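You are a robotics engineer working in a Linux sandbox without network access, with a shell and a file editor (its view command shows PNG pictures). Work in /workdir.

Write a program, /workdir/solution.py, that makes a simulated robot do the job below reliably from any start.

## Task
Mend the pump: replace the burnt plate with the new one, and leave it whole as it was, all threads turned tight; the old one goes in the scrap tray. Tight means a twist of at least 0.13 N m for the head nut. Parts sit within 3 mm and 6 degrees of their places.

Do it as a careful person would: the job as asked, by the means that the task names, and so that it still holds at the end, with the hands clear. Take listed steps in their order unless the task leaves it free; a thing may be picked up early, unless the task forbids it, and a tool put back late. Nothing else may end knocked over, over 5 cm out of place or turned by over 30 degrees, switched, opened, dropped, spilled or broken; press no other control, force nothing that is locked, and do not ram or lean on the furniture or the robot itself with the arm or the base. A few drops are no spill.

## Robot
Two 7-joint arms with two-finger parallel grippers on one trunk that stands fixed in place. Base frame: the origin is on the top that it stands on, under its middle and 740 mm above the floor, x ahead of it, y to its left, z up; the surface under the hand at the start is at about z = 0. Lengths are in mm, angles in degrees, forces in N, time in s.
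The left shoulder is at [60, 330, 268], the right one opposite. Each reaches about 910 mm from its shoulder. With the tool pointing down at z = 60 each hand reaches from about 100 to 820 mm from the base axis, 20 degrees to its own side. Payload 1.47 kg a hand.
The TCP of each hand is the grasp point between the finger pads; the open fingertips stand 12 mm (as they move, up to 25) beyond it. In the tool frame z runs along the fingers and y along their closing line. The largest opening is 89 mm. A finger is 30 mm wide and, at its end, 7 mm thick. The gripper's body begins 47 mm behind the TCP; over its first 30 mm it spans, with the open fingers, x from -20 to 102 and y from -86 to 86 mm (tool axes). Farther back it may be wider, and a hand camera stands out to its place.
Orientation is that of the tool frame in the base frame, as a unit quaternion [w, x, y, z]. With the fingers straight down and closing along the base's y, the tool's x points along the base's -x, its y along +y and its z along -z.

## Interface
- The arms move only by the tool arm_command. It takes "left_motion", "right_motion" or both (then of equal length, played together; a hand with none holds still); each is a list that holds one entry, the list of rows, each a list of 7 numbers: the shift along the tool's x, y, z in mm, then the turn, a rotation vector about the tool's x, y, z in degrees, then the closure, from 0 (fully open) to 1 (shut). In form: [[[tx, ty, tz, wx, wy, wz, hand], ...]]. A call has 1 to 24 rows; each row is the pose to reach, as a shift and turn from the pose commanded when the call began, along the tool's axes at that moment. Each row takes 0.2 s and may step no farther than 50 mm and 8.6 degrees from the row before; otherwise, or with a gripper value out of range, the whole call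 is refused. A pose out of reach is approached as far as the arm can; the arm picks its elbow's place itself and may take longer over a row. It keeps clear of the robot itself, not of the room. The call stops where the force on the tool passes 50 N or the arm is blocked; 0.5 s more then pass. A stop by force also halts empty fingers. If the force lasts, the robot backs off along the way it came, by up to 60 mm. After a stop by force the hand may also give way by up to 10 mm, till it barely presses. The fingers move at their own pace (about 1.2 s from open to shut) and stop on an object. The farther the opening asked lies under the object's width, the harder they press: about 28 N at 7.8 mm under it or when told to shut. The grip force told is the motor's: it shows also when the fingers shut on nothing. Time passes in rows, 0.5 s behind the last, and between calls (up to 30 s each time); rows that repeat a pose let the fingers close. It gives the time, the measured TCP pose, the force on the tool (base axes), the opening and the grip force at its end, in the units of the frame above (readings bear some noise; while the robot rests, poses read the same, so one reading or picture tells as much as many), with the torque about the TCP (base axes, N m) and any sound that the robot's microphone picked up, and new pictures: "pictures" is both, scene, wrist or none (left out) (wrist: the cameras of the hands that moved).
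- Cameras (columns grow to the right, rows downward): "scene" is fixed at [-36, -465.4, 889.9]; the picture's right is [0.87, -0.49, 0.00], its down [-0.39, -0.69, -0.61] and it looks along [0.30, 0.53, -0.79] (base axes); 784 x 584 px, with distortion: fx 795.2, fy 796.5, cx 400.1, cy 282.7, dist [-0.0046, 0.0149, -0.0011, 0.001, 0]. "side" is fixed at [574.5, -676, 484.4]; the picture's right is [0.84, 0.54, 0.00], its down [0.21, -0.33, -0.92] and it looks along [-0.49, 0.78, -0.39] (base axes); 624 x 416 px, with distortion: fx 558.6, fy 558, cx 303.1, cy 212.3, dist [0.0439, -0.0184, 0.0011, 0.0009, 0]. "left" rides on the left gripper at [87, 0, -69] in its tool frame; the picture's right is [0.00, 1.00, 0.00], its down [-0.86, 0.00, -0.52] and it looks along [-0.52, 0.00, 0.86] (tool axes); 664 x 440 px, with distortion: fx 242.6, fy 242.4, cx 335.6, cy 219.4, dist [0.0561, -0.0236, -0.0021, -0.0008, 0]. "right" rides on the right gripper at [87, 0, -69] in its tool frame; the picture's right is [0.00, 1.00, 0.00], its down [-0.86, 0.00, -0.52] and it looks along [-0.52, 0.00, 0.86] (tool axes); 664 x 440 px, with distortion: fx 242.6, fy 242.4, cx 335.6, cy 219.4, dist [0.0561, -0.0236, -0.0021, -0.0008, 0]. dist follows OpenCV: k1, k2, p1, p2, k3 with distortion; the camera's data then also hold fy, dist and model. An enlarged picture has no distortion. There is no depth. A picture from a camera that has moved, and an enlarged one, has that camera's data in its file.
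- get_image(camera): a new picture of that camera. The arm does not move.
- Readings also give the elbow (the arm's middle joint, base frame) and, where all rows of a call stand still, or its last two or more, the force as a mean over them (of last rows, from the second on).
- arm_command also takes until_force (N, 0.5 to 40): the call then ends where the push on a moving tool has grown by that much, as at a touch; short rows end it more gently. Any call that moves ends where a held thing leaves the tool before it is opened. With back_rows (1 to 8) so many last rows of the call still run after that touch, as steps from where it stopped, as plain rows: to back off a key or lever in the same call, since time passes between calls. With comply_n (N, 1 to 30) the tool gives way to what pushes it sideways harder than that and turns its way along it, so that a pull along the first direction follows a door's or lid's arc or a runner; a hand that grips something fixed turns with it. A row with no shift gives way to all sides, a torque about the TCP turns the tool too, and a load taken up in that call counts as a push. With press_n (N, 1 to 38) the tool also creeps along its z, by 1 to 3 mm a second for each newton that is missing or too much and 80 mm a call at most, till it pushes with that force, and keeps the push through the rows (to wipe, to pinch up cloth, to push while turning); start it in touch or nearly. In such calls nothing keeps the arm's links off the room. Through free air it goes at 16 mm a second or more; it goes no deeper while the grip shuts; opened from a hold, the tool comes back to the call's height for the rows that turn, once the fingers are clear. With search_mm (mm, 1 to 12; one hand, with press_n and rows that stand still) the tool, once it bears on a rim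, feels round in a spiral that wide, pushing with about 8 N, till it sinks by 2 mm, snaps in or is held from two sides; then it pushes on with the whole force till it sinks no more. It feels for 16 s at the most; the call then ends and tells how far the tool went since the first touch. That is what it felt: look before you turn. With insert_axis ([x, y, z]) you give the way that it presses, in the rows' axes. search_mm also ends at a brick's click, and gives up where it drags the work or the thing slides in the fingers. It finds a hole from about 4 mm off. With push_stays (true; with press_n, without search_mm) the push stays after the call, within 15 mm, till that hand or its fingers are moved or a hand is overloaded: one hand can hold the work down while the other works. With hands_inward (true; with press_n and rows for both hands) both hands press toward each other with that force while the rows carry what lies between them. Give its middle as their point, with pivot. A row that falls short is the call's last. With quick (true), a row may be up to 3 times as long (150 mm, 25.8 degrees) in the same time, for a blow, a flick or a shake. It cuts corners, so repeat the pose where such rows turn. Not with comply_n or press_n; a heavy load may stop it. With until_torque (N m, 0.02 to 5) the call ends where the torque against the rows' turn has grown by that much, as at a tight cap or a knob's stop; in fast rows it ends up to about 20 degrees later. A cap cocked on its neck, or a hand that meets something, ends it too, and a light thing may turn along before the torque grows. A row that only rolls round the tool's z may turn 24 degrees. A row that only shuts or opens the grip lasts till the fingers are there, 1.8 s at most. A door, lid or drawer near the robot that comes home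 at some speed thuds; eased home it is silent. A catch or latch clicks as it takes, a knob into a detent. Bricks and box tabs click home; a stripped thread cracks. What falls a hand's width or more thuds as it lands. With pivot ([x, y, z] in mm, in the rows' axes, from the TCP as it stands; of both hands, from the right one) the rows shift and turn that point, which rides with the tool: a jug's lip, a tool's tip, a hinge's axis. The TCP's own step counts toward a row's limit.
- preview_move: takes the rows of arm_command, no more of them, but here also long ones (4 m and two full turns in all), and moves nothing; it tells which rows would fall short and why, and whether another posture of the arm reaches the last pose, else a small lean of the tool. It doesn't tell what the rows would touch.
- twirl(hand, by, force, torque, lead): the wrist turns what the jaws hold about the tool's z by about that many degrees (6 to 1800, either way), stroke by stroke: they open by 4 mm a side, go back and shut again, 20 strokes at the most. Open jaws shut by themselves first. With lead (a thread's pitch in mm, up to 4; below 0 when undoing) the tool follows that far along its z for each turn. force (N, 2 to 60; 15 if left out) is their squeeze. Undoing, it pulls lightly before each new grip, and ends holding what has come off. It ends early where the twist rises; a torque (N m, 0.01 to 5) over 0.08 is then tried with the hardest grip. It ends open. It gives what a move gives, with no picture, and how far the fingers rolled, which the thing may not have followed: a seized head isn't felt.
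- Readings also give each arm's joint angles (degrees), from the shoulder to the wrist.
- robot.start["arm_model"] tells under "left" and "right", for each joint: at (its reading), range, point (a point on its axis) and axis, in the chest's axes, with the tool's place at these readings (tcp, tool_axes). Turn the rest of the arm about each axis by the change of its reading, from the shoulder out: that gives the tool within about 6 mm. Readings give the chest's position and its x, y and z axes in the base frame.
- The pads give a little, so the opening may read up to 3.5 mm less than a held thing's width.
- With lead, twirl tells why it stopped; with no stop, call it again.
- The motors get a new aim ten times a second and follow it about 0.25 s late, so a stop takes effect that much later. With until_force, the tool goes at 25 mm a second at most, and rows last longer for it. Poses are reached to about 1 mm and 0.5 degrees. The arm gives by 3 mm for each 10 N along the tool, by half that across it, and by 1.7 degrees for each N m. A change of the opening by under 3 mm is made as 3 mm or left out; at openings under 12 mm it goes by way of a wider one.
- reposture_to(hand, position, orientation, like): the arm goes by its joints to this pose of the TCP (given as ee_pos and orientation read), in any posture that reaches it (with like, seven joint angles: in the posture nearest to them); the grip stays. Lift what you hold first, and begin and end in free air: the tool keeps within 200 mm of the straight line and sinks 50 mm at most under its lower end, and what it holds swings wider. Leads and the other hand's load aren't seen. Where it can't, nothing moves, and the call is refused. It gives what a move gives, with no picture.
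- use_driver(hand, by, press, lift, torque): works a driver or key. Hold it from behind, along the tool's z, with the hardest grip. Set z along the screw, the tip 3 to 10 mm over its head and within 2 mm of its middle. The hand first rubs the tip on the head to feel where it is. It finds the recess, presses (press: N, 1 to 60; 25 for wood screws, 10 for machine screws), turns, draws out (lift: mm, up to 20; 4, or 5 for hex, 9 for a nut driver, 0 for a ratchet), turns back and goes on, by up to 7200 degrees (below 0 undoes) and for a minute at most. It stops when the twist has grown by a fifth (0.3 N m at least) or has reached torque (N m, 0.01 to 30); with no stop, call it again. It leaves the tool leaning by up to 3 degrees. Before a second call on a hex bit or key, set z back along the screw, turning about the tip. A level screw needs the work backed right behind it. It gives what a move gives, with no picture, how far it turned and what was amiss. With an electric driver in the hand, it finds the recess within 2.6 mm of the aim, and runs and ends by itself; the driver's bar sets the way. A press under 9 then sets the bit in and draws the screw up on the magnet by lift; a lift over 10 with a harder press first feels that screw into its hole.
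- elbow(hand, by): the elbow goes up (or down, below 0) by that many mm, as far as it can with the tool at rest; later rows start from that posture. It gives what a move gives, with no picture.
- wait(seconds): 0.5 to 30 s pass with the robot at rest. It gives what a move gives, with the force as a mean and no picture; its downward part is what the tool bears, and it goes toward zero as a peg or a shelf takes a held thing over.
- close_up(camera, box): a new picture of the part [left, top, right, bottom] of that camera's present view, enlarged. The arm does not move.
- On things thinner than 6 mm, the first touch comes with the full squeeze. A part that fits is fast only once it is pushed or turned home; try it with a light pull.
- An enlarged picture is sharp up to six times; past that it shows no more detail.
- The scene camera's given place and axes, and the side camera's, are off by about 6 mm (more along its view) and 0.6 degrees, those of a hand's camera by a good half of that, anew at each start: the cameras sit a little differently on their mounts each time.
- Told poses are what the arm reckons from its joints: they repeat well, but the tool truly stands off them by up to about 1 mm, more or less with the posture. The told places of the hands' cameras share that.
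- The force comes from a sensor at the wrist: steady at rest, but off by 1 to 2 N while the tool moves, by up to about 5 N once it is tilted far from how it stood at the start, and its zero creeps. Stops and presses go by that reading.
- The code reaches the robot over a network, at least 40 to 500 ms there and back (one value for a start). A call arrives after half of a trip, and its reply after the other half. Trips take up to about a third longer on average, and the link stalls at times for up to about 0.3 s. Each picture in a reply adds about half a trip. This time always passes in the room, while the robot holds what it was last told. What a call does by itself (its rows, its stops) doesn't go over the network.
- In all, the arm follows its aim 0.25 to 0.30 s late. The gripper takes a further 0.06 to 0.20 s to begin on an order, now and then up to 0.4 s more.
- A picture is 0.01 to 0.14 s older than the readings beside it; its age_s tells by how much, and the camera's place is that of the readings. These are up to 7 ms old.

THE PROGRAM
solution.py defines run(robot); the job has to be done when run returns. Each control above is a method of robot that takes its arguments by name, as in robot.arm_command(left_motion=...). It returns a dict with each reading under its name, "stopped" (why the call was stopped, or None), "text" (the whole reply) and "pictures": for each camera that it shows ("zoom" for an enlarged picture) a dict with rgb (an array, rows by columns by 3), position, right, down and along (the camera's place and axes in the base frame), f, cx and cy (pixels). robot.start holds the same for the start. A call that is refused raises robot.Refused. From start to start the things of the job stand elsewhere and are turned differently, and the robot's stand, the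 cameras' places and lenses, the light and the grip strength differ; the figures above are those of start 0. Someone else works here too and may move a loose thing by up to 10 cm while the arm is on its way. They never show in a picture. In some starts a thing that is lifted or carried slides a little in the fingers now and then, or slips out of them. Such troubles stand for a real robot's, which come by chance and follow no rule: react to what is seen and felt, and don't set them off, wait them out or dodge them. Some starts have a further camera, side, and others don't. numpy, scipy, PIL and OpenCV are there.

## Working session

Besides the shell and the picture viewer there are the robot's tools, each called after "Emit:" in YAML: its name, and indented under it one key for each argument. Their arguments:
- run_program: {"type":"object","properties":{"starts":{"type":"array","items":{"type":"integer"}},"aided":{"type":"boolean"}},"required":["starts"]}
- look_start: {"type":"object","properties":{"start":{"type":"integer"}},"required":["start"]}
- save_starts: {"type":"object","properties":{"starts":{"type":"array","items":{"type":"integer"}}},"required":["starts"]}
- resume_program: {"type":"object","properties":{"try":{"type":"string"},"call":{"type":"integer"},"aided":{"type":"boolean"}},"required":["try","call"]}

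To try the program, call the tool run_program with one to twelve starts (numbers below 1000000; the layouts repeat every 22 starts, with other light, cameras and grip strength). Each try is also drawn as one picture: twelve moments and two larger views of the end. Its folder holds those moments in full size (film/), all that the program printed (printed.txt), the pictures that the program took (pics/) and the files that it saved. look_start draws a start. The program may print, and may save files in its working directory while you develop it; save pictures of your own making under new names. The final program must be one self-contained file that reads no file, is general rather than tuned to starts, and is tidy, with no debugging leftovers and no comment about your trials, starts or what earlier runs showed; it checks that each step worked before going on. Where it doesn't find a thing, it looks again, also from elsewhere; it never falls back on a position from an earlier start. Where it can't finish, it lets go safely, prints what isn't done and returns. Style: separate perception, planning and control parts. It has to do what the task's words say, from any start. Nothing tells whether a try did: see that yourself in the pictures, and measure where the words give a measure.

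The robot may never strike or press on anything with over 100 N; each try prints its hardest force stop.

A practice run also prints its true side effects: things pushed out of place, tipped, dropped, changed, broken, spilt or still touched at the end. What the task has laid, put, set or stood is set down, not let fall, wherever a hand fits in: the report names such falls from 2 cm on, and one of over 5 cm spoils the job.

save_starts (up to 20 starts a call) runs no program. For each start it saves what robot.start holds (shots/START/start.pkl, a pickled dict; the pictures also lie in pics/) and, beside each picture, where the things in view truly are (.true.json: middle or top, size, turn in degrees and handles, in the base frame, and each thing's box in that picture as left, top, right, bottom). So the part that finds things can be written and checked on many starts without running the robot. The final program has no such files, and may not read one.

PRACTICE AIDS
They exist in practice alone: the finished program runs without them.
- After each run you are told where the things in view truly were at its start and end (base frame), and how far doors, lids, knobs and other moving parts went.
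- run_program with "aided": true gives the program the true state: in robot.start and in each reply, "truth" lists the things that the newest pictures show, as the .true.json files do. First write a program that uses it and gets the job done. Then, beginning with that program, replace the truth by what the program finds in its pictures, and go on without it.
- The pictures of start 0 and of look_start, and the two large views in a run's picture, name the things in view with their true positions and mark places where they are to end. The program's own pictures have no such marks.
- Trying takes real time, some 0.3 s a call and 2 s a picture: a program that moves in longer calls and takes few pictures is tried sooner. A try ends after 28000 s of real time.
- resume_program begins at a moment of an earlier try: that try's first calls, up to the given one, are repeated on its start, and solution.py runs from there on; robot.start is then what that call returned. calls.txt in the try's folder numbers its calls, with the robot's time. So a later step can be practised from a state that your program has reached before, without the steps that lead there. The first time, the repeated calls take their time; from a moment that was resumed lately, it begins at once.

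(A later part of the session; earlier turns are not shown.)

```bash
cd /workdir; wc -l src/*.py; cat src/1_models.py src/2_perception.py
```

```text
  250 src/1_models.py
  333 src/2_perception.py
  378 src/3_planning.py
  157 src/4_control.py
  510 src/5_job.py
 1628 total
"""Mends the pump: takes it apart, swaps the burnt valve plate for the new one and builds it up again.

Lengths are in mm, angles in degrees, forces in N. A pose is a 4 x 4 matrix in the base frame. A part's own
frame lies in the middle of its underside, with x along its length and z up.
"""
import math
from dataclasses import dataclass, replace
from functools import cached_property, lru_cache
from itertools import product

import cv2
import numpy as np
from scipy.optimize import least_squares
from scipy.spatial.transform import Rotation


# ======================================================================================================
# Geometry
# ======================================================================================================

def frame(position=(0.0, 0.0, 0.0), yaw=0.0, pitch=0.0):
    """The pose at a position that is turned by yaw about z and then by pitch about its own y."""
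    cy, sy = math.cos(math.radians(yaw)), math.sin(math.radians(yaw))
    cp, sp = math.cos(math.radians(pitch)), math.sin(math.radians(pitch))
    return np.array([[cy * cp, -sy, cy * sp, position[0]],
                     [sy * cp, cy, sy * sp, position[1]],
                     [-sp, 0.0, cp, position[2]],
                     [0.0, 0.0, 0.0, 1.0]])


def step_pose(step):
    """The pose for six numbers: a shift and a rotation vector."""
    pose = np.eye(4)
    pose[:3, :3] = Rotation.from_rotvec(step[3:], degrees=True).as_matrix()
    pose[:3, 3] = step[:3]
    return pose


def step_between(start, goal):
    """The shift and rotation vector, in the axes of start, that lead to goal."""
    change = np.linalg.solve(start, goal)
    return np.r_[change[:3, 3], Rotation.from_matrix(change[:3, :3]).as_rotvec(degrees=True)]


def transform(pose, points):
    return np.asarray(points, float) @ pose[:3, :3].T + pose[:3, 3]


def raised(pose, height):
    return frame((0.0, 0.0, height)) @ pose


def yaw_of(pose):
    return math.degrees(math.atan2(pose[1, 0], pose[0, 0]))


def upright(pose):
    return frame(pose[:3, 3], yaw_of(pose))


def distance(pose, other):
    """How far two poses lie apart, seen from above."""
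    return float(np.linalg.norm(pose[:2, 3] - other[:2, 3]))


def wrap(angle, period=360.0):
    return (angle + period / 2) % period - period / 2


def lattice(x, y, z, spacing):
    """Points that fill a box, given by its three ranges."""
    axes = [np.linspace(a, b, math.ceil(abs(b - a) / spacing) + 1) for a, b in (x, y, z)]
    return np.stack(np.meshgrid(*axes), -1).reshape(-1, 3)


# ======================================================================================================
# What the things and the robot look like
# ======================================================================================================

STUDS = np.array([(47.0, 33.0), (-47.0, -33.0), (47.0, -33.0), (-47.0, 33.0)])    # in crosswise order
STUD_TOP = 136.5
THREAD_PITCH = 1.5
PLATE_SEAT, HEAD_SEAT, SHROUD_SEAT, NUT_SEAT = 80.0, 90.0, 122.0, 125.0
TRAY_FLOOR = 4.0
TRAY_INSIDE = np.array([82.0, 64.5])      # half its length and half its width

# An edge point is a row (x, y, z, normal x, normal y, side); the side says from where it can be seen.
ANY_SIDE, FAR_SIDE, NEAR_SIDE = 0, -1, 1


def arc(centre, radius, z, side=ANY_SIDE, span=(0.0, 360.0)):
    count = round(math.radians(span[1] - span[0]) * radius)
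    angles = np.radians(np.linspace(*span, count, endpoint=False))
    normals = np.c_[np.cos(angles), np.sin(angles)]
    return np.c_[centre + radius * normals, np.full(count, z), normals, np.full(count, side)]


def line(start, end, z, side=ANY_SIDE):
    """A straight edge whose normal points to its right."""
    along = np.subtract(end, start, dtype=float)
    length = np.linalg.norm(along)
    points = start + np.outer(np.linspace(0.08, 0.92, math.ceil(length / 2)), along)
    return np.c_[points, np.tile([z, along[1] / length, -along[0] / length, side], (len(points), 1))]


def rectangle(x, y, z):
    corners = [(x[0], y[0]), (x[1], y[0]), (x[1], y[1]), (x[0], y[1])]
    return np.vstack([line(a, b, z) for a, b in zip(corners, corners[1:] + corners[:1])])


def fourfold(rows):
    """Edge points or plain points together with their mirror images about x and y."""
    signs = [np.array([sx, sy, 1, sx, sy, 1])[:rows.shape[1]] for sx, sy in product((1, -1), (1, -1))]
    return np.vstack([rows * sign for sign in signs])


def flange_sides(z, side):
    return fourfold(np.vstack([line((59, 0), (59, 28), z, side), line((32, 26), (0, 26), z, side)]))


def flange_edges(thickness):
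    """The edges of a flat part with four bored lugs."""
    edges = [fourfold(arc(STUDS[0], 5.75, thickness))]
    for z, side in ((thickness, FAR_SIDE), (0.0, NEAR_SIDE)):
        edges += [flange_sides(z, side), fourfold(arc(STUDS[0], 12.5, z, side, (-5.0, 190.0)))]
    return np.vstack(edges)


def slot_edges(z):
    return np.vstack([rectangle((x - 1.6, x + 1.6), (-11, 11), z) for x in (-12, -4, 4, 12)])


def nut_edges(centre, z, bore):
    return np.vstack([arc(centre, bore, z), arc(centre, 8.22, z)])


def area(x, y, z):
    return fourfold(lattice(x, y, (z, z), 3.0))


def flange_blocks(height):
    return [((0, 59), (0, 26), height), ((35, 59), (21, 45), height)]


@dataclass(eq=False)
class Shape:
    """A kind of thing: how to know it in a picture, the room that it takes and how it is gripped."""
    edges: np.ndarray
    patches: dict                 # colour name -> level points that have this colour
    blocks: list                  # (x range, y range, height) in one quarter; the others mirror it
    period: float = 180.0         # the turn after which it looks the same
    width: float = 0.0            # between the faces that are gripped
    tip_height: float = 0.0       # of the fingertips over its underside
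    play: float = 0.0             # how far the grip may lie off its middle

    @property
    def height(self):
        return max(block[2] for block in self.blocks)

    @property
    def radius(self):
        return max(math.hypot(x[1], y[1]) for x, y, _ in self.blocks)

    @property
    def opening(self):
        """To which the jaws are set to come round it or to leave it."""
        return self.width + min(20.0, 0.65 * self.width)

    @cached_property
    def underside(self):
        return np.vstack([fourfold(lattice(x, y, (0, 0), 7.0)) for x, y, _ in self.blocks])

    @cached_property
    def outline(self):
        """Points on its underside and on its top."""
        return np.vstack([fourfold(lattice(x, y, (0, z), 200.0)) for x, y, z in self.blocks] + [self.underside])


NUT = Shape(
    edges=nut_edges((0, 0), 15.0, 5.75),
    patches={'bore': arc((0, 0), 3.0, 15.0)[:, :3]},
    blocks=[((0, 10), (0, 10), 15.0)], period=60.0, width=17.0, tip_height=4.4)
SHROUD = Shape(
    edges=np.vstack([flange_edges(3.0), slot_edges(22.0)]),
    patches={'red': area((38, 56), (0, 22), 3.0)},
    blocks=flange_blocks(3.0) + [((0, 20), (0, 17), 22.0)], width=34.0, tip_height=6.0, play=4.0)
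HEAD = Shape(
    edges=np.vstack([fourfold(arc(STUDS[0], radius, 32.0)) for radius in (5.75, 12.0)]
                    + [rectangle((x - 1.5, x + 1.5), (-25, 25), 32.0) for x in range(-28, 29, 8)]),
    patches={'grey': fourfold(arc(STUDS[0], 9.0, 32.0)[:, :3])},
    blocks=flange_blocks(32.0) + [((59, 65), (0, 9), 18.0)], width=52.0, tip_height=6.4, play=8.0)
NEW_PLATE = Shape(
    edges=np.vstack([flange_edges(10.0), fourfold(rectangle((9, 42), (6.5, 15.5), 10.0))]),
    patches={'blue': area((18, 39), (9, 13), 10.0), 'grey': area((0, 54), (0, 3), 10.0)},
    blocks=flange_blocks(10.0), width=52.0, tip_height=1.8, play=12.0)
BURNT_PLATE = Shape(
    edges=np.vstack([flange_edges(10.0), fourfold(rectangle((9, 24), (6.5, 15.5), 10.0))]),
    patches={'dark': area((0, 54), (0, 22), 10.0)},
    blocks=flange_blocks(10.0), width=52.0, tip_height=1.8, play=12.0)
TRAY = Shape(
    edges=rectangle((-85, 85), (-67.5, 67.5), 22.0),
    patches={'orange': np.vstack([area((66, 80), (0, 62), 22.0), area((0, 66), (50, 62), 22.0)])},
    blocks=[((0, 85), (64, 68), 22.0), ((81, 85), (0, 68), 22.0)])
PUMP = Shape(
    edges=np.vstack([nut_edges(stud, 140.0, 5.3) for stud in STUDS]
                    + [slot_edges(144.0), flange_sides(125.0, FAR_SIDE)]),
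    patches={'red': area((38, 56), (0, 18), 125.0)},
    blocks=[((0, 86), (0, 51), 12.0), ((0, 76), (0, 32), 66.0), ((42, 52), (28, 38), STUD_TOP)]
    + flange_blocks(PLATE_SEAT))


@dataclass(eq=False)
class Thing:
    name: str
    shape: Shape
    pose: np.ndarray              # where it was last known to rest
    seat: np.ndarray = None       # where it belongs on the pump
    fitted: bool = False          # whether it sits there now
    lost: bool = False            # whether it has slipped from a hand and has not been seen since


BASES = {'left': np.array([60.0, 330.0]), 'right': np.array([60.0, -330.0])}
OUTWARD = {'left': 1.0, 'right': -1.0}        # along y
SHOULDER_HEIGHT = 268.0
WRIST_LENGTH, WRIST_OFFSET = 247.0, 76.0      # from the TCP back to the wrist, and from there aside
MAST = [((0.0, 0.0), 62.0, 140.0), ((-25.0, 0.0), 30.0, 600.0)]      # upright cylinders: centre, radius, top
FULL_OPENING = 89.0
FINGER_HALF_WIDTH = 15.0
POINTING_DOWN = np.diag([1.0, -1.0, -1.0, 1.0])


def fingertip_reach(opening):
    """How far the fingertips stand beyond the TCP."""
    return float(np.interp(opening, (5, 20, 40, 55, 70, 89), (24.9, 25.4, 24.3, 22.1, 18.9, 12.4)))


@lru_cache
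def gripper_points(opening):
    """Points that fill the hand, in the tool frame."""
    half, tip = opening / 2, fingertip_reach(opening)
    boxes = [((-15, 15), (half, half + 8), (tip, tip - 20)),
             ((-15, 15), (half, half + 14), (tip - 25, tip - 40)),
             ((-15, 15), (half + 10, half + 24), (-22, -38)),
             ((-18, 18), (half + 20, half + 42), (-47, -77)),
             ((-22, 32), (0, 50), (-45, -45)),
             ((-57, -30), (0, 18), (-79, -118)),
             ((75, 112), (0, 15), (-60, -100))]
    side = np.vstack([lattice(*box, 8.0) for box in boxes])
    wrist = [arc((0, 0), radius, z)[::8, :3] for radius, z in ((42, -110), (42, -160), (55, -215))]
    return np.vstack([side, side * [1, -1, 1]] + wrist)


# ======================================================================================================
# Perception
# ======================================================================================================

LIKENESS = 0.12       # the least score of a search that counts as a find
AGREEMENT = 0.5       # the share of a thing's edges that must be seen where its pose puts them


def colour_mask(rgb, colour):
    hue, saturation, value = cv2.split(cv2.cvtColor(np.float32(rgb) / 255, cv2.COLOR_RGB2HSV))
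    hue = wrap(hue)
    if colour == 'red':
        return (hue > -25) & (hue < 12) & (saturation > 0.35)
    if colour == 'orange':
        return (hue > 5) & (hue < 27) & (saturation > 0.5)
    if colour == 'bore':
        return ((hue > 0) & (hue < 60) & (saturation > 0.5)) | (value < 0.2)
    if colour == 'blue':
        return (hue > -165) & (hue < -110) & (saturation > 0.2)
    if colour == 'grey':
        return (saturation < 0.3) & (value > 0.3)
    return value < 0.42


class View:
    """A picture from a hand's camera, with the camera's pose and the state of that hand."""

    def __init__(self, picture, tool, opening, mounting, load=None):
        self.rgb = np.float32(picture['rgb'])
        self.tool, self.opening = tool, opening
        self.mounting = mounting      # the camera's offset from its told pose; shared by all its views
        self.focal = np.array([picture['f'], picture.get('fy', picture['f'])])
        self.centre = np.array([picture['cx'], picture['cy']])
        self.size = np.array(self.rgb.shape[1::-1])
        self.distortion = np.array(picture.get('dist', np.zeros(5)))
        self.told = frame(picture['position'])
        axes = np.column_stack([picture['right'], picture['down'], picture['along']])
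        self.told[:3, :3] = Rotation.from_matrix(axes).as_matrix()
        self.covered = None if load is None else self.silhouette(load)

    def camera(self, change=0.0):
        return self.told @ step_pose(self.mounting + change)

    def project(self, points, change=0.0):
        """The pixels of points; those outside the lens's field get pixels far outside the picture."""
        local = transform(np.linalg.inv(self.camera(change)), points)
        depth = np.maximum(local[..., 2], 1e-3)
        x, y = local[..., 0] / depth, local[..., 1] / depth
        field_limit = 1.15 * np.sum((np.maximum(self.centre, self.size - self.centre) / self.focal) ** 2)
        r2 = np.minimum(x * x + y * y, field_limit)
        k1, k2, p1, p2, k3 = self.distortion
        gain = 1 + r2 * (k1 + r2 * (k2 + r2 * k3))
        bent = np.stack([x * gain + 2 * p1 * x * y + p2 * (r2 + 2 * x * x),
                         y * gain + p1 * (r2 + 2 * y * y) + 2 * p2 * x * y], -1)
        return np.clip(bent * self.focal + self.centre, -1e4, 1e4)

    def shows(self, points):
        """Which points lie inside the picture and are hidden neither by a finger nor by the load."""
        pixels = self.project(points)
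        inside = np.all((pixels > 2) & (pixels < self.size - 3), -1)
        to_tool = np.linalg.inv(self.tool)
        eye = transform(to_tool, self.camera()[:3, 3])
        ray = transform(to_tool, points) - eye
        edge = FINGER_HALF_WIDTH + 2
        past_jaw = (self.opening / 2 - 0.5 - eye[1] * np.sign(ray[..., 1])) / (np.abs(ray[..., 1]) + 1e-6)
        share = np.maximum(past_jaw, (eye[0] - edge) / np.maximum(-ray[..., 0], 1e-6))
        entry = eye + share[..., None] * ray
        hidden = (share < 1) & (entry[..., 0] > -edge) & (entry[..., 2] < fingertip_reach(self.opening) + 2)
        if self.covered is not None:
            column, row = np.clip(pixels, 0, self.size - 1).astype(int).T
            hidden |= self.covered[row, column].T > 0
        return inside & ~hidden

    def silhouette(self, points):
        """A mask of the pixels within the outline of points."""
        hull = cv2.convexHull(np.int32(np.rint(self.project(points))))
        return cv2.fillConvexPoly(np.zeros(self.rgb.shape[:2], np.uint8), hull, 1)

    def box_round(self, points):
        """The part of the picture that holds the points, as left, top, right, bottom."""
        pixels = self.project(points)
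        first = np.clip(pixels.min(0), 0, self.size - 40)
        return [int(value) for value in (*first, *np.clip(pixels.max(0), first + 40, self.size))]

    def pixel_size(self, point):
        """About how many mm a pixel spans at a point."""
        return max(transform(np.linalg.inv(self.camera()), point)[2], 50.0) / self.focal[0]

    def sample(self, image, points):
        pixels = np.float32(self.project(points))
        return cv2.remap(image, pixels[..., 0], pixels[..., 1], cv2.INTER_LINEAR,
                         borderMode=cv2.BORDER_REPLICATE)

    def smoothed(self, point, blur):
        """The picture, blurred by so many mm at a point."""
        return cv2.GaussianBlur(self.rgb, (0, 0), max(0.5, blur / self.pixel_size(point)))


def contrast_scale(rgb):
    """Brightness on a scale where like steps mean like contrast, in dark parts as in light ones."""
    return np.log(rgb + 20.0)


def edge_directions(rgb):
    """Per pixel the direction of the edge there as a doubled angle; its length nears 1 at a clear edge."""
    gx, gy = (cv2.Sobel(contrast_scale(rgb), -1, *order, scale=1 / 8) for order in ((1, 0), (0, 1)))
    xx, yy, xy = (gx * gx).sum(2), (gy * gy).sum(2), (gx * gy).sum(2)
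    return np.dstack([xx - yy, 2 * xy]) / (xx + yy + 0.07 ** 2)[..., None]


def search(views, shape, around, reach, yaws, cell, avoid=()):
    """Slides a shape's edges and colours over the views, in the plane of the pose `around`.

    It tries shifts up to reach (x, y) and the given turns, except near the poses in avoid, and returns
    the best pose with its score from 0 to 1.
    """
    border = math.ceil((np.linalg.norm(shape.edges[:, :2], axis=1).max() + 2) / cell)
    steps = np.ceil(np.divide(reach, cell)).astype(int)
    xs, ys = (np.arange(-n - border, n + border + 1) * cell for n in steps)
    plane = np.dstack([*np.meshgrid(xs, ys), np.zeros((len(ys), len(xs)))])
    images = [view.smoothed(around[:3, 3], 0.4 * cell) for view in views]

    def top_view(z, feature):
        points = transform(around, plane + [0, 0, z])
        seen = [view.shows(points)[..., None] for view in views]
        maps = [feature(view.sample(image, points)) for view, image in zip(views, images)]
        return np.float32(sum(m * s for m, s in zip(maps, seen)) / np.maximum(sum(seen), 1))

    def correlate(image, points, weights):
        kernel = np.zeros((2 * border + 1, 2 * border + 1, weights.shape[1]), np.float32)
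        column, row = (np.rint(points[:, :2] / cell).astype(int) + border).T
        np.add.at(kernel, (row, column), weights)
        return cv2.matchTemplate(image, kernel, cv2.TM_CCORR)

    edges = shape.edges[shape.edges[:, 5] != NEAR_SIDE]
    layers = {z: top_view(z, edge_directions) for z in np.unique(edges[:, 2])}
    colours = {name: top_view(points[0, 2], lambda rgb, name=name: colour_mask(rgb, name)[..., None])
               for name, points in shape.patches.items()}
    shifts = plane[border:-border, border:-border]
    allowed = np.ones(shifts.shape[:2], bool)
    for pose in avoid:
        allowed &= np.linalg.norm(transform(around, shifts)[..., :2] - pose[:2, 3], axis=2) > shape.radius / 2

    best_pose, best_score = around, 0.0
    for yaw in yaws:
        turn = frame(yaw=yaw)
        score = np.zeros(allowed.shape, np.float32)
        for z, image in layers.items():
            rows = edges[edges[:, 2] == z]
            angle = 2 * (np.arctan2(rows[:, 4], rows[:, 3]) + math.radians(yaw))
            score += correlate(image, transform(turn, rows[:, :3]), np.c_[np.cos(angle), np.sin(angle)])
        score *= allowed / len(edges)
        for name, image in colours.items():
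            points = shape.patches[name]
            share = correlate(image, transform(turn, points), np.ones((len(points), 1))) / len(points)
            score *= np.clip(share / 0.7, 0.02, 1.0)
        peak = np.unravel_index(score.argmax(), score.shape)
        if score[peak] > best_score:
            best_pose, best_score = around @ frame(shifts[peak], yaw), float(score[peak])
    return best_pose, best_score


def measure_edges(view, shape, pose, window):
    """Looks for a shape's edges up to `window` mm to either side of where a pose puts them.

    Returns the edge points in view, the pixels found for them, the vectors that turn a pixel error into
    mm across the edge, and whether each edge is a clear one.
    """
    points = transform(pose, shape.edges[:, :3])
    normals = shape.edges[:, 3:5] @ pose[:3, :2].T
    sight = view.camera()[:3, 3] - points
    facing = np.sum(normals * sight, 1) / np.linalg.norm(sight, axis=1)
    side = shape.edges[:, 5]
    keep = view.shows(points) & ((side == ANY_SIDE) | (side * facing > np.where(side == FAR_SIDE, 0.0, 0.1)))
    if not keep.any():
        return np.zeros((0, 3)), np.zeros((0, 2)), np.zeros((0, 2)), np.zeros(0, bool)
    points, normals = points[keep], normals[keep]
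    tangents = np.cross(pose[:3, 2], normals)
    offsets = np.linspace(-1.0, 1.0, 41) * window
    probes = points[:, None] + offsets[:, None] * normals[:, None]
    image = contrast_scale(view.smoothed(points.mean(0), 0.15))
    profiles = sum(view.sample(image, probes + along * tangents[:, None]) for along in (-0.4, 0.0, 0.4)) / 3
    slope = np.linalg.norm(np.gradient(profiles, offsets, axis=1), axis=2)
    peak = (slope * np.exp(-0.7 * (offsets / window) ** 2)).argmax(1)
    rows = np.arange(len(points))
    blur = max(0.3, view.pixel_size(points.mean(0)))
    clear = (slope[rows, peak] * blur > 0.025) & (np.abs(offsets[peak]) < 0.9 * window)
    pixels = view.project(points)
    across = (view.project(points + 0.1 * tangents) - pixels)[:, ::-1] * [1, -1]
    across /= np.sum(across * (view.project(points + normals) - pixels), 1)[:, None]
    return shape.edges[keep, :3], view.project(probes[rows, peak]), across, clear


def refine(view, shape, start, slack, prior=None):
    """Fits a shape's pose to its edges in a view; returns the pose and the share of edges that agree.

    slack says how far each of the pose's six freedoms is expected to differ from prior.
    """
    prior = start if prior is None else prior
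    state, stiffness = step_between(prior, start), np.array(slack, float) ** -2

    def errors(step):
        return np.sum((view.project(transform(prior @ step_pose(step), points)) - pixels) * across, 1)

    for window in (2.0, 1.5, 1.0, 0.7, 1.5):
        points, pixels, across, clear = measure_edges(view, shape, prior @ step_pose(state), window)
        if clear.sum() < 20:
            return start, 0.0
        for _ in range(3):
            error = errors(state)
            jacobian = np.column_stack([(errors(state + 0.01 * unit) - error) / 0.01 for unit in np.eye(6)])
            weight = clear / (1 + (error / (0.15 * window)) ** 2) * 1500 / len(error)
            normal = jacobian.T @ (weight[:, None] * jacobian) + np.diag(stiffness)
            state -= np.linalg.solve(normal, jacobian.T @ (weight * error) + stiffness * state)
    return prior @ step_pose(state), float(np.mean(clear & (np.abs(errors(state)) < 0.4)))


def turns(shape, span, step):
    """The turns to try, within span to either side; a round top needs none."""
    return [0.0] if shape is NUT else np.arange(-span, span + 0.1, step)


def find_resting(view, shape, expected, depth_doubt):
    """Finds a thing that stands upright near the expected pose, in a close view.

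    depth_doubt says how far the camera may be out along its view. Returns the pose, or None.
    """
    lifts = np.arange(-(depth_doubt // 3), depth_doubt // 3 + 1) * 3.0
    cell = 0.5 if shape is NUT else 1.0
    start, _ = max((search([view], shape, raised(expected, lift), (20, 20), turns(shape, 8, 2), cell)
                    for lift in lifts), key=lambda result: result[1])
    pose, agreement = refine(view, shape, start, (5, 5, 1.5, 0.5, 0.5, 0.01 if shape is NUT else 3))
    return pose if agreement > AGREEMENT else None


def settle(view, shape, pose, height):
    """Slides a pose along the line of sight till it stands upright at a known height."""
    top = transform(pose, [0.0, 0.0, shape.edges[:, 2].mean()])
    sight = top - view.camera()[:3, 3]
    position = top + sight * (height + shape.edges[:, 2].mean() - top[2]) / sight[2]
    return frame((*position[:2], height), yaw_of(pose))


def find_held(view, shape, expected):
    """Finds a part that sits between the jaws about at the expected pose. Returns the pose, or None."""
    grip = frame((0.0, 0.0, shape.tip_height + 4))
    cell = 0.5 if shape is NUT else 0.8
    guesses = [expected @ grip @ frame((0, 0, lift), pitch=pitch) @ np.linalg.inv(grip)
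               for lift in (0, 2.5, -2.5, -5, -7.5) for pitch in ((0,) if shape is NUT else (0, -4, 4, -8, 8))]
    found = sorted((search([view], shape, guess, (14, 3), [0.0], cell) for guess in guesses),
                   key=lambda result: -result[1])
    slack = (8, 1, 4, 0.5, 3, 0.01) if shape is NUT else (8, 2, 4, 1, 5, 1)
    pose, agreement = max((refine(view, shape, start, slack, expected) for start, _ in found[:3]),
                          key=lambda result: result[1])
    return pose if agreement > AGREEMENT else None


def calibrate(views, sightings):
    """Corrects a camera's mounting so that its sightings of the pump, from several sides, agree.

    Returns the pump's pose.
    """
    corners = np.c_[STUDS, np.full(len(STUDS), NUT_SEAT + NUT.height)]
    pixels = [view.project(transform(pose, corners)) for view, pose in zip(views, sightings)]
    sizes = [view.pixel_size(transform(pose, corners).mean(0)) for view, pose in zip(views, sightings)]

    def errors(state):
        points = transform(frame((*state[:2], 0.0), state[2]), corners)
        misfit = [(view.project(points, state[3:]) - seen).ravel() * size / 0.3
                  for view, seen, size in zip(views, pixels, sizes)]
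        return np.concatenate(misfit + [state[3:6] / 5.0, state[6:] / 0.5])

    state = least_squares(errors, np.r_[sightings[0][:2, 3], yaw_of(sightings[0]), np.zeros(6)]).x
    views[0].mounting += state[3:]
    return frame((*state[:2], 0.0), state[2])


def calibrate_depth(view, sighting, height):
    """Corrects a camera's mounting along its view, by a thing that rests at a known height."""
    view.mounting[2] += (height - sighting[2, 3]) / view.camera()[2, 2]


MAP_CELL = 5.0
MAP_X, MAP_Y = np.arange(-150.0, 651.0, MAP_CELL), np.arange(-900.0, 901.0, MAP_CELL)
MAP_POINTS = np.dstack([*np.meshgrid(MAP_X, MAP_Y, indexing='ij'), np.zeros((len(MAP_X), len(MAP_Y)))])
LOWEST_CLUTTER, TALLEST_CLUTTER = 60.0, 280.0


def map_cells(points):
    """The indices into a map for points."""
    cells = np.rint((points[..., :2] - [MAP_X[0], MAP_Y[0]]) / MAP_CELL).astype(int)
    return np.clip(cells[..., 0], 0, len(MAP_X) - 1), np.clip(cells[..., 1], 0, len(MAP_Y) - 1)


def map_disc(centre, radius):
    return np.linalg.norm(MAP_POINTS[..., :2] - centre, axis=2) <= radius


def round_kernel(radius):
    return cv2.getStructuringElement(cv2.MORPH_ELLIPSE, (2 * round(radius) + 1,) * 2)


def bare_top_masks(views):
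    """For each view of one camera, the pixels that have the colour of the top between the arms."""
    tints = []
    for view in views:
        red, green, blue = cv2.split(np.log(cv2.GaussianBlur(view.rgb, (0, 0), 1.0) + 5))
        tints.append(np.dstack([red - green - 0.3 * (green - blue), green - blue, green]))
    points = lattice((120, 400), (-330, 330), (0, 0), 15.0)[None]
    usual = np.median(np.vstack([view.sample(tint, points)[view.shows(points)]
                                 for view, tint in zip(views, tints)]), 0)
    return [np.uint8(np.all((tint - usual > [-0.09, -0.17, -0.9]) & (tint - usual < [0.09, 0.3, 0.75]), 2))
            for tint in tints]


def clutter_heights(views_by_camera, things):
    """A map of how high all that is not one of the things may stand. Lines of sight to the top carve it."""
    heights = np.full(MAP_POINTS.shape[:2], TALLEST_CLUTTER, np.float32)
    for views in views_by_camera:
        for view, mask in zip(views, bare_top_masks(views)):
            for thing in things:
                mask |= cv2.dilate(view.silhouette(transform(thing.pose, thing.shape.outline)), round_kernel(7))
            mask = cv2.morphologyEx(mask, cv2.MORPH_OPEN, round_kernel(7))
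            for level in np.arange(0.0, TALLEST_CLUTTER, 20.0):
                points = MAP_POINTS + [0.0, 0.0, level]
                heights[view.shows(points) & (view.sample(mask, points) > 0) & (heights > level)] = level
    for centre in [MAST[0][0], *BASES.values()]:
        heights[map_disc(centre, 100.0)] = 0.0
    heights = cv2.morphologyEx(heights, cv2.MORPH_OPEN, round_kernel(1))
    heights = cv2.morphologyEx(heights, cv2.MORPH_CLOSE, round_kernel(4))
    return np.where(heights > 0, np.maximum(heights, LOWEST_CLUTTER), heights)
```

```bash
cd /workdir; cat src/3_planning.py
```

```text
# ======================================================================================================
# Planning
# ======================================================================================================

GAP_LEVEL = 10.0      # the spacing of the heights at which gaps are tabulated
RELAY_COST = 9.0      # of setting a part down on the way and gripping it anew
DRAG_COST = 4.0
OTHER_HAND_COST = 3.0
FAILURE_COST = 6.0    # of a pose at which a try has gone wrong
MOST_TWIST = 150.0
REST_ANGLE = 120.0
FEELING_STEPS = [(radius * math.cos(angle), radius * math.sin(angle)) for radius in (1.1, 2.2)
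                 for angle in np.radians(range(0, 360, 60))]


def tool_pose(position, heading, pitch=0.0):
    """The pose of a tool that points down, with its camera toward the heading."""
    return frame(position, heading, pitch) @ POINTING_DOWN


def other_side(side):
    return 'left' if side == 'right' else 'right'


def azimuth(side, position):
    return math.degrees(math.atan2(position[1] - BASES[side][1], position[0] - BASES[side][0]))


def twist_of(side, tool):
    """How far a tool is turned from facing away from its arm's base."""
    return wrap(yaw_of(tool) - azimuth(side, tool[:3, 3]))


def pitch_of(tool):
    return -math.degrees(math.asin(tool[2, 0]))


def twisted(side, position, twist):
    return tool_pose(position, azimuth(side, position) + twist)


def around_base(side, angle, radius):
    """The point at an angle from straight ahead, counted to the arm's own side."""
    return BASES[side] + radius * np.array([math.cos(math.radians(angle)), OUTWARD[side] * math.sin(math.radians(angle))])


def rest_pose(side):
    """Where an idle hand waits: high up and out to its own side."""
    return twisted(side, (*around_base(side, REST_ANGLE, 380.0), 420.0), 0.0)


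def easy_pose(side, tool):
    """A pose not far from a tool's at which the arm is neither folded nor stretched."""
    angle = np.clip(OUTWARD[side] * azimuth(side, tool[:3, 3]), -60.0, REST_ANGLE)
    return twisted(side, (*around_base(side, angle, 300.0), max(tool[2, 3], 260.0)), 0.0)


def reach_cost(side, tool):
    """Grows as an arm has to stretch or to fold for a pose, or comes near the other arm's shoulder."""
    wrist = tool[:3, 3] - WRIST_LENGTH * tool[:3, 2]
    span = math.hypot(math.dist(wrist[:2], BASES[side]) - WRIST_OFFSET, wrist[2] - SHOULDER_HEIGHT)
    if not 115.0 < span < 625.0:
        return math.inf
    room = math.dist(wrist[:2], around_base(other_side(side), 0.0, 38.0))
    return max(0.0, span - 560.0) / 15 + max(0.0, 150.0 - span) / 10 + max(0.0, 155.0 - room) / 4


def grip_at(shape, spot, heading, pitch):
    """The tool's pose in a part's frame, with the middle of the fingertips over a spot."""
    height = shape.tip_height + FINGER_HALF_WIDTH * abs(math.sin(math.radians(pitch)))
    return tool_pose((*spot, height), heading, pitch) @ frame((0.0, 0.0, -fingertip_reach(shape.width)))


def grip_on(shape, yaw=0.0, pitch=0.0, offset=0.0):
    """A grip across a part's middle. A pitched finger meets it with its lower corner."""
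    return frame(yaw=yaw) @ grip_at(shape, (offset - 0.3 * pitch, 0.0), 0.0, pitch)


def grips(shape):
    """The ways to grip a part for lifting, each with its cost, the cheapest first."""
    pitches = (0, 6, -6, 12, -12, 20, -20, 30, -30)
    offsets = sorted({share * shape.play for share in (-1.0, -0.5, 0.0, 0.5, 1.0)})
    options = [(grip_on(shape, yaw, pitch, offset), abs(pitch) / 4 + abs(offset) / 5)
               for yaw, pitch, offset in product(np.arange(0.0, 360.0, shape.period), pitches, offsets)]
    return sorted(options, key=lambda option: option[1])


def by_the_lug(shape):
    """A shape as it is for shut fingertips that are set on top of a corner lug."""
    return replace(shape, width=0.0, tip_height=shape.blocks[1][2])


def lug_presses(shape):
    """The ways to set the fingertips, with their lowest edge, on a lug; each with its cost."""
    return [(frame((*stud, 0.0), heading) @ grip_at(shape, (-14.0 * np.sign(pitch), 0.0), 0.0, pitch), abs(pitch) / 20)
            for stud, heading, pitch in product(STUDS, range(0, 360, 20), (0, 12, 20, 30, -12, -20))]


def ways(side, start, end):
    """Tracks between two points as functions of the share gone: bowed forward, or round the arm's base."""
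    def bowed(bow):
        return lambda share: start + share * (end - start) + [bow * math.sin(math.pi * share), 0.0, 0.0]

    def circling(bow):
        first, last = (np.array([OUTWARD[side] * azimuth(side, point), math.dist(point[:2], BASES[side]), point[2]])
                       for point in (start, end))

        def track(share):
            angle, radius, height = first + share * (last - first)
            return np.r_[around_base(side, angle, radius + bow * math.sin(math.pi * share)), height]
        return track

    return [bowed(bow) for bow in (0.0, 40.0, 80.0, 130.0)] + [circling(bow) for bow in (0.0, -100.0, 60.0)]


def cheapest(options):
    """Of (cost, choice) pairs the one that costs least; (inf, None) if none is possible."""
    return min([(math.inf, None), *options], key=lambda option: option[0])


class Space:
    """The room that one hand has between the clutter, the things and the robot itself.

    The hand may come close to the hosts, since its grips are made for working on them.
    """

    def __init__(self, side, clutter, things, hosts=(), failures=()):
        self.side, self.failures = side, failures
        obstacles, everything = clutter.copy(), clutter.copy()
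        for thing in things:
            local = np.abs(transform(np.linalg.inv(upright(thing.pose)), MAP_POINTS))
            for x, y, height in thing.shape.blocks:
                inside = ((abs(local[..., 0] - np.mean(x)) <= np.ptp(x) / 2 + 2)
                          & (abs(local[..., 1] - np.mean(y)) <= np.ptp(y) / 2 + 2))
                for heights in [everything] if thing in hosts else [everything, obstacles]:
                    heights[inside] = np.maximum(heights[inside], thing.pose[2, 3] + height)
        for centre, radius, top in MAST + [(base, 58.0, 600.0) for base in BASES.values()]:
            obstacles[map_disc(centre, radius)] = top
        self.cover = cv2.dilate(everything, round_kernel(3))
        self.gaps = np.stack([cv2.distanceTransform(np.uint8(obstacles <= level), cv2.DIST_L2, 5) * MAP_CELL
                              for level in np.arange(0.0, 400.0, GAP_LEVEL)])

    def gap(self, points):
        """How far the points, along their last axis but one, stay aside of whatever is as high as they."""
        levels = np.clip((points[..., 2] - 4) // GAP_LEVEL, 0, len(self.gaps) - 1).astype(int)
        return self.gaps[(levels, *map_cells(points))].min(-1)

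    def lift_needed(self, points):
        """How far the points have to rise to pass over all that is under them."""
        return max(0.0, float(np.max(self.cover[map_cells(points)] + 20.0 - points[:, 2])))

    def strain(self, tool, body):
        """The cost of a pose for the arm's reach and for the closeness of the body's points to anything."""
        gap = self.gap(transform(tool, body))
        return reach_cost(self.side, tool) + (max(0.0, 30.0 - gap) / 10) ** 2 if gap > MAP_CELL else math.inf

    def mishaps(self, tool):
        """The cost of the tries that have gone wrong at about this pose."""
        return FAILURE_COST * sum(distance(tool, failed) < 20 and np.abs(tool - failed)[:3, :3].max() < 0.15
                                  for failed in self.failures)

    def hover(self, shape, pose, grip):
        """The pose over a grip from which the part is seen whole and to which it is lifted clear."""
        points = np.vstack([transform(pose, shape.underside), transform(pose @ grip, gripper_points(shape.opening))])
        return raised(pose @ grip, max(55.0, 1.45 * shape.radius, self.lift_needed(points)))

    def cost(self, shape, pose, grip):
        """Of taking up or setting down a part at a pose with a grip."""
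        tool = pose @ grip
        twist = abs(twist_of(self.side, tool))
        if twist > MOST_TWIST or math.isinf(reach_cost(self.side, tool)):
            return math.inf
        cost = (twist / 100) ** 2 + self.strain(tool, gripper_points(shape.opening)) + self.mishaps(tool)
        return cost if math.isinf(cost) else cost + reach_cost(self.side, self.hover(shape, pose, grip)) / 2

    def route(self, start, twist, goal, body):
        """Poses that lead the body over all things and round the robot to goal."""
        turn = twist_of(self.side, goal) - twist
        options = []
        for track in ways(self.side, start[:3, 3], goal[:3, 3]):
            outline = np.array([track(share) for share in np.linspace(0.0, 1.0, 21)])
            if np.abs(np.diff([azimuth(self.side, point) for point in outline])).max() > 90.0:
                continue
            length = np.linalg.norm(np.diff(outline[:, :2], axis=0), axis=1).sum()
            poses = [tool_pose(track(share), azimuth(self.side, track(share)) + twist + share * turn,
                               pitch_of(start) + share * (pitch_of(goal) - pitch_of(start)))
                     for share in np.linspace(0.0, 1.0, math.ceil(max(length / 20, abs(turn) / 7, 1)) + 1)]
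            needed = np.array([pose[2, 3] + self.lift_needed(transform(pose, body)) for pose in poses])
            needed[1:-1] = np.max([needed[:-2], needed[1:-1], needed[2:]], 0)
            heights = np.minimum(np.maximum.accumulate(needed), np.maximum.accumulate(needed[::-1])[::-1])
            poses = [raised(pose, height - pose[2, 3]) for pose, height in zip(poses, heights)]
            strain = sum(min(self.strain(pose, body), 40.0) for pose in poses)
            options.append((length / 60 + heights.max() / 100 + strain / 4, poses))
        return cheapest(options)[1] + [goal]


@dataclass
class Site:
    """Where a part is or may go."""
    poses: list                   # each with its cost
    hosts: list = ()
    sides: tuple = ('left', 'right')
    pitches: tuple = (-35.0, 35.0)


class Planner:
    """Keeps what is known of the work place, and chooses hands, grips and places."""

    def __init__(self):
        self.clutter = np.full(MAP_POINTS.shape[:2], TALLEST_CLUTTER, np.float32)
        self.things = []
        self.pump = None
        self.main_side = None
        self.failures = {side: [] for side in BASES}      # the tool poses at which a try went wrong

    def space(self, side, without=None, hosts=()):
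        things = [thing for thing in self.things if thing is not without]
        return Space(side, self.clutter, things, hosts, self.failures[side])

    def choose_main_side(self):
        """Gives the work on the pump to the arm that is the more at ease over all four nuts."""
        def worst(side):
            space = Space(side, np.zeros_like(self.clutter), [])
            return max(min(space.cost(NUT, self.pump.pose @ frame((*stud, NUT_SEAT)), grip_on(NUT, yaw))
                           for yaw in range(0, 360, 30)) for stud in STUDS)
        self.main_side = min(BASES, key=worst)

    def nut_grip(self, nut):
        """The grip for turning a nut on its stud. Near its own base the arm has room only if the hand leans out."""
        return grip_on(NUT, pitch=12.0 * (math.dist(nut.seat[:2, 3], BASES[self.main_side]) < 190.0))

    def on_nut(self, nut, twist):
        """The tool's pose for gripping a nut on its stud with a twist."""
        position = nut.pose[:3, 3] if nut.fitted else nut.seat[:3, 3]
        return frame(position, azimuth(self.main_side, position) + twist) @ self.nut_grip(nut)

    def pump_site(self, part, poses):
        pitch, play = (pitch_of(self.nut_grip(part)), 3.0) if part.shape is NUT else (0.0, 13.0)
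        return Site([(pose, 0.0) for pose in poses], [thing for thing in self.things if thing.fitted],
                    (self.main_side,), (pitch - play, pitch + play))

    def site_of(self, part):
        return self.pump_site(part, [part.pose]) if part.fitted else Site([(part.pose, 0.0)])

    def seat_site(self, part):
        """A nut goes on in any turn and a plate either way round; the rest goes back as it was."""
        yaws = range(0, 360, 30) if part.shape is NUT else (0, 180) if part.shape is NEW_PLATE else (0,)
        return self.pump_site(part, [part.seat @ frame(yaw=yaw) for yaw in yaws])

    def tray_site(self, part, tray):
        poses = []
        for x, y, yaw, flip in product((0, 12, -12), (0, 10, -10), (0, 12, -12, 90), (0, 180)):
            pose = frame((x, y, TRAY_FLOOR), yaw + flip)
            margin = np.min(TRAY_INSIDE - np.abs(transform(pose, part.shape.underside)[:, :2]))
            if margin > 5.0:
                poses.append((tray.pose @ pose, max(0.0, 18.0 - margin) / 5))
        return Site(poses, [tray])

    def rater(self, side, part, site):
        """A function that gives, for a grip, the lowest cost at a site and the part's pose for it."""
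        space = self.space(side, part, site.hosts)
        return lambda grip: cheapest(
            (extra + space.cost(part.shape, pose, grip), pose) for pose, extra in site.poses
            if side in site.sides and site.pitches[0] <= pitch_of(grip) <= site.pitches[1])

    def grasp(self, part, goal):
        """The cost of taking a part up for a goal, and the side and grip. No goal means to set it aside."""
        best = cheapest([])
        source = self.site_of(part)
        relay = goal and RELAY_COST + self.fresh_cost(part, goal)
        for side in source.sides:
            at_source, at_goal = self.rater(side, part, source), goal and self.rater(side, part, goal)
            for grip, cost in grips(part.shape):
                cost += at_source(grip)[0] + OTHER_HAND_COST * (side != self.main_side)
                if goal and cost < best[0]:
                    cost += min(at_goal(grip)[0], relay)
                best = cheapest([best, (cost, (side, grip))])
        return best

    def onward_grips(self, part, goal):
        """The best grips that bring a part to a goal, as cost, side and grip."""
        options = []
        for side in goal.sides:
            rate = self.rater(side, part, goal)
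            options += [(cost + rate(grip)[0] + OTHER_HAND_COST * (side != self.main_side), side, grip)
                        for grip, cost in grips(part.shape)]
        return sorted((option for option in options if math.isfinite(option[0])), key=lambda option: option[0])[:12]

    def fresh_cost(self, part, goal):
        return min((option[0] for option in self.onward_grips(part, goal)), default=math.inf)

    def placing(self, side, part, grip, goal):
        """The pose at the goal to which a held part is best brought without a new grip, or None."""
        cost, pose = self.rater(side, part, goal)(grip)
        return pose if cost < RELAY_COST + self.fresh_cost(part, goal) else None

    def onward_rater(self, part, goal):
        """A function that gives the cost of taking a part on to a goal from a pose on the top."""
        spaces = {side: self.space(side, part) for side in BASES}
        onward = self.onward_grips(part, goal) if goal else []
        return lambda pose: min((cost + spaces[side].cost(part.shape, pose, grip) for cost, side, grip in onward),
                                default=0.0)

    def crossing_costs(self, part, spots):
        """For each spot, what it costs that a large part would be carried over another between there and the pump."""
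        costs = np.zeros(len(spots))
        here = spots[:, :2] - self.pump.pose[:2, 3]
        for thing in self.things:
            if thing is not part and not thing.fitted and not (thing.shape is NUT and part.shape is NUT):
                there = thing.pose[:2, 3] - self.pump.pose[:2, 3]
                aside = np.abs(here @ [there[1], -there[0]]) / np.maximum(np.linalg.norm(here, axis=1), math.hypot(*there))
                costs += (here @ there > 0) * np.maximum(110.0 - aside, 0.0) / 40
        return costs

    def parking(self, side, part, grip, goal):
        """A free spot for a held part: near the pump, in front of the robot and handy for the next step."""
        space, onward = self.space(side, part), self.onward_rater(part, goal)
        spots = lattice((-300, 300), (-420, 420), (0, 0), 15.0) + self.pump.pose[:3, 3]
        costs = np.abs(np.linalg.norm(spots - self.pump.pose[:3, 3], axis=1) - 180.0) / 70
        costs += np.maximum(160 - spots[:, 0], 0) / 30 + self.crossing_costs(part, spots)
        options = []
        for yaw in range(0, 360, 30):
            gaps = space.gap(spots[:, None] + transform(frame(yaw=yaw), part.shape.underside))
            totals = costs + (np.maximum(35 - gaps, 0) / 8) ** 2
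            options += [(cost, spot, yaw) for cost, spot in zip(totals[gaps > 15], spots[gaps > 15])]
        best = cheapest([])
        for cost, spot, yaw in sorted(options, key=lambda option: option[0]):
            if cost >= best[0]:
                break
            pose = frame(spot, yaw)
            cost += space.cost(part.shape, pose, grip)
            if cost < best[0]:
                best = cheapest([best, (cost + onward(pose), pose)])
        return best[1]

    def drag_paths(self, part, goal, space):
        """Slightly curved ways along which a part may slide over the top, each with its cost; the cheapest first."""
        onward, options = self.onward_rater(part, goal), []
        for length, direction in product((50, 80, 110, 140, 180, 220), range(0, 360, 15)):
            shares = np.linspace(0.0, 1.0, length // 10 + 1)
            cost = length / 80 + onward(frame(transform(frame(yaw=direction), (length, 0.0, 0.0))) @ part.pose)
            for bow in (0.0, 0.07, -0.07, 0.15, -0.15):
                shifts = transform(frame(yaw=direction), length * np.c_[shares, bow * np.sin(np.pi * shares), 0 * shares])
                gaps = space.gap(shifts[:, None, None] + transform(part.pose, part.shape.underside)[:, None])
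                crowding = np.maximum(9.0 - gaps, 0.0).sum(1) / 10
                options.append((cost + 3 * abs(bow) + crowding.max() - crowding[0] + crowding[-1],
                                [frame(shift) @ part.pose for shift in shifts]))
        return sorted(options, key=lambda option: option[0])

    def drag(self, part, goal):
        """The cost of dragging a part out of a tight place by a lug, and the press on it and the part's path."""
        if part.shape is NUT:
            return cheapest([])
        space, shape = self.space(self.main_side, part), by_the_lug(part.shape)
        presses = sorted(((cost + space.cost(shape, part.pose, press), press) for press, cost in lug_presses(shape)),
                         key=lambda option: option[0])[:30]
        best = cheapest([])
        for (path_cost, path), (press_cost, press) in product(self.drag_paths(part, goal, space), presses):
            way = np.linalg.solve(part.pose, path[-1])[:2, 3]
            pushing = 1.0 - way @ press[:2, 3] / np.linalg.norm(way) / np.linalg.norm(press[:2, 3])
            cost = DRAG_COST + path_cost + press_cost + pushing
            if cost < best[0] and abs(twist_of(self.main_side, path[-1] @ press)) < MOST_TWIST:
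                strain = max(space.strain(pose @ press, gripper_points(shape.opening)) for pose in path[1:])
                best = cheapest([best, (cost + strain / 2, (press, path))])
        return best

    def sweep(self, nut):
        """The range of twist through which the hand is to turn a nut on its stud."""
        space = self.space(self.main_side, nut, self.pump_site(nut, []).hosts)
        most = 60 if pitch_of(self.nut_grip(nut)) else 120
        tools = {twist: self.on_nut(nut, twist) for twist in range(-most, most + 1, 10)}
        costs = {twist: min(space.strain(tool, gripper_points(NUT.opening)), 1000.0) + space.mishaps(tool)
                 for twist, tool in tools.items()}
        return cheapest((max(costs[twist] for twist in range(low, low + span + 1, 10))
                         + abs(low + span / 2) / 50 - span / 30, (low, low + span))
                        for span in (240, 180, 120, 60) for low in range(-most, most + 1 - span, 10))[1]
```

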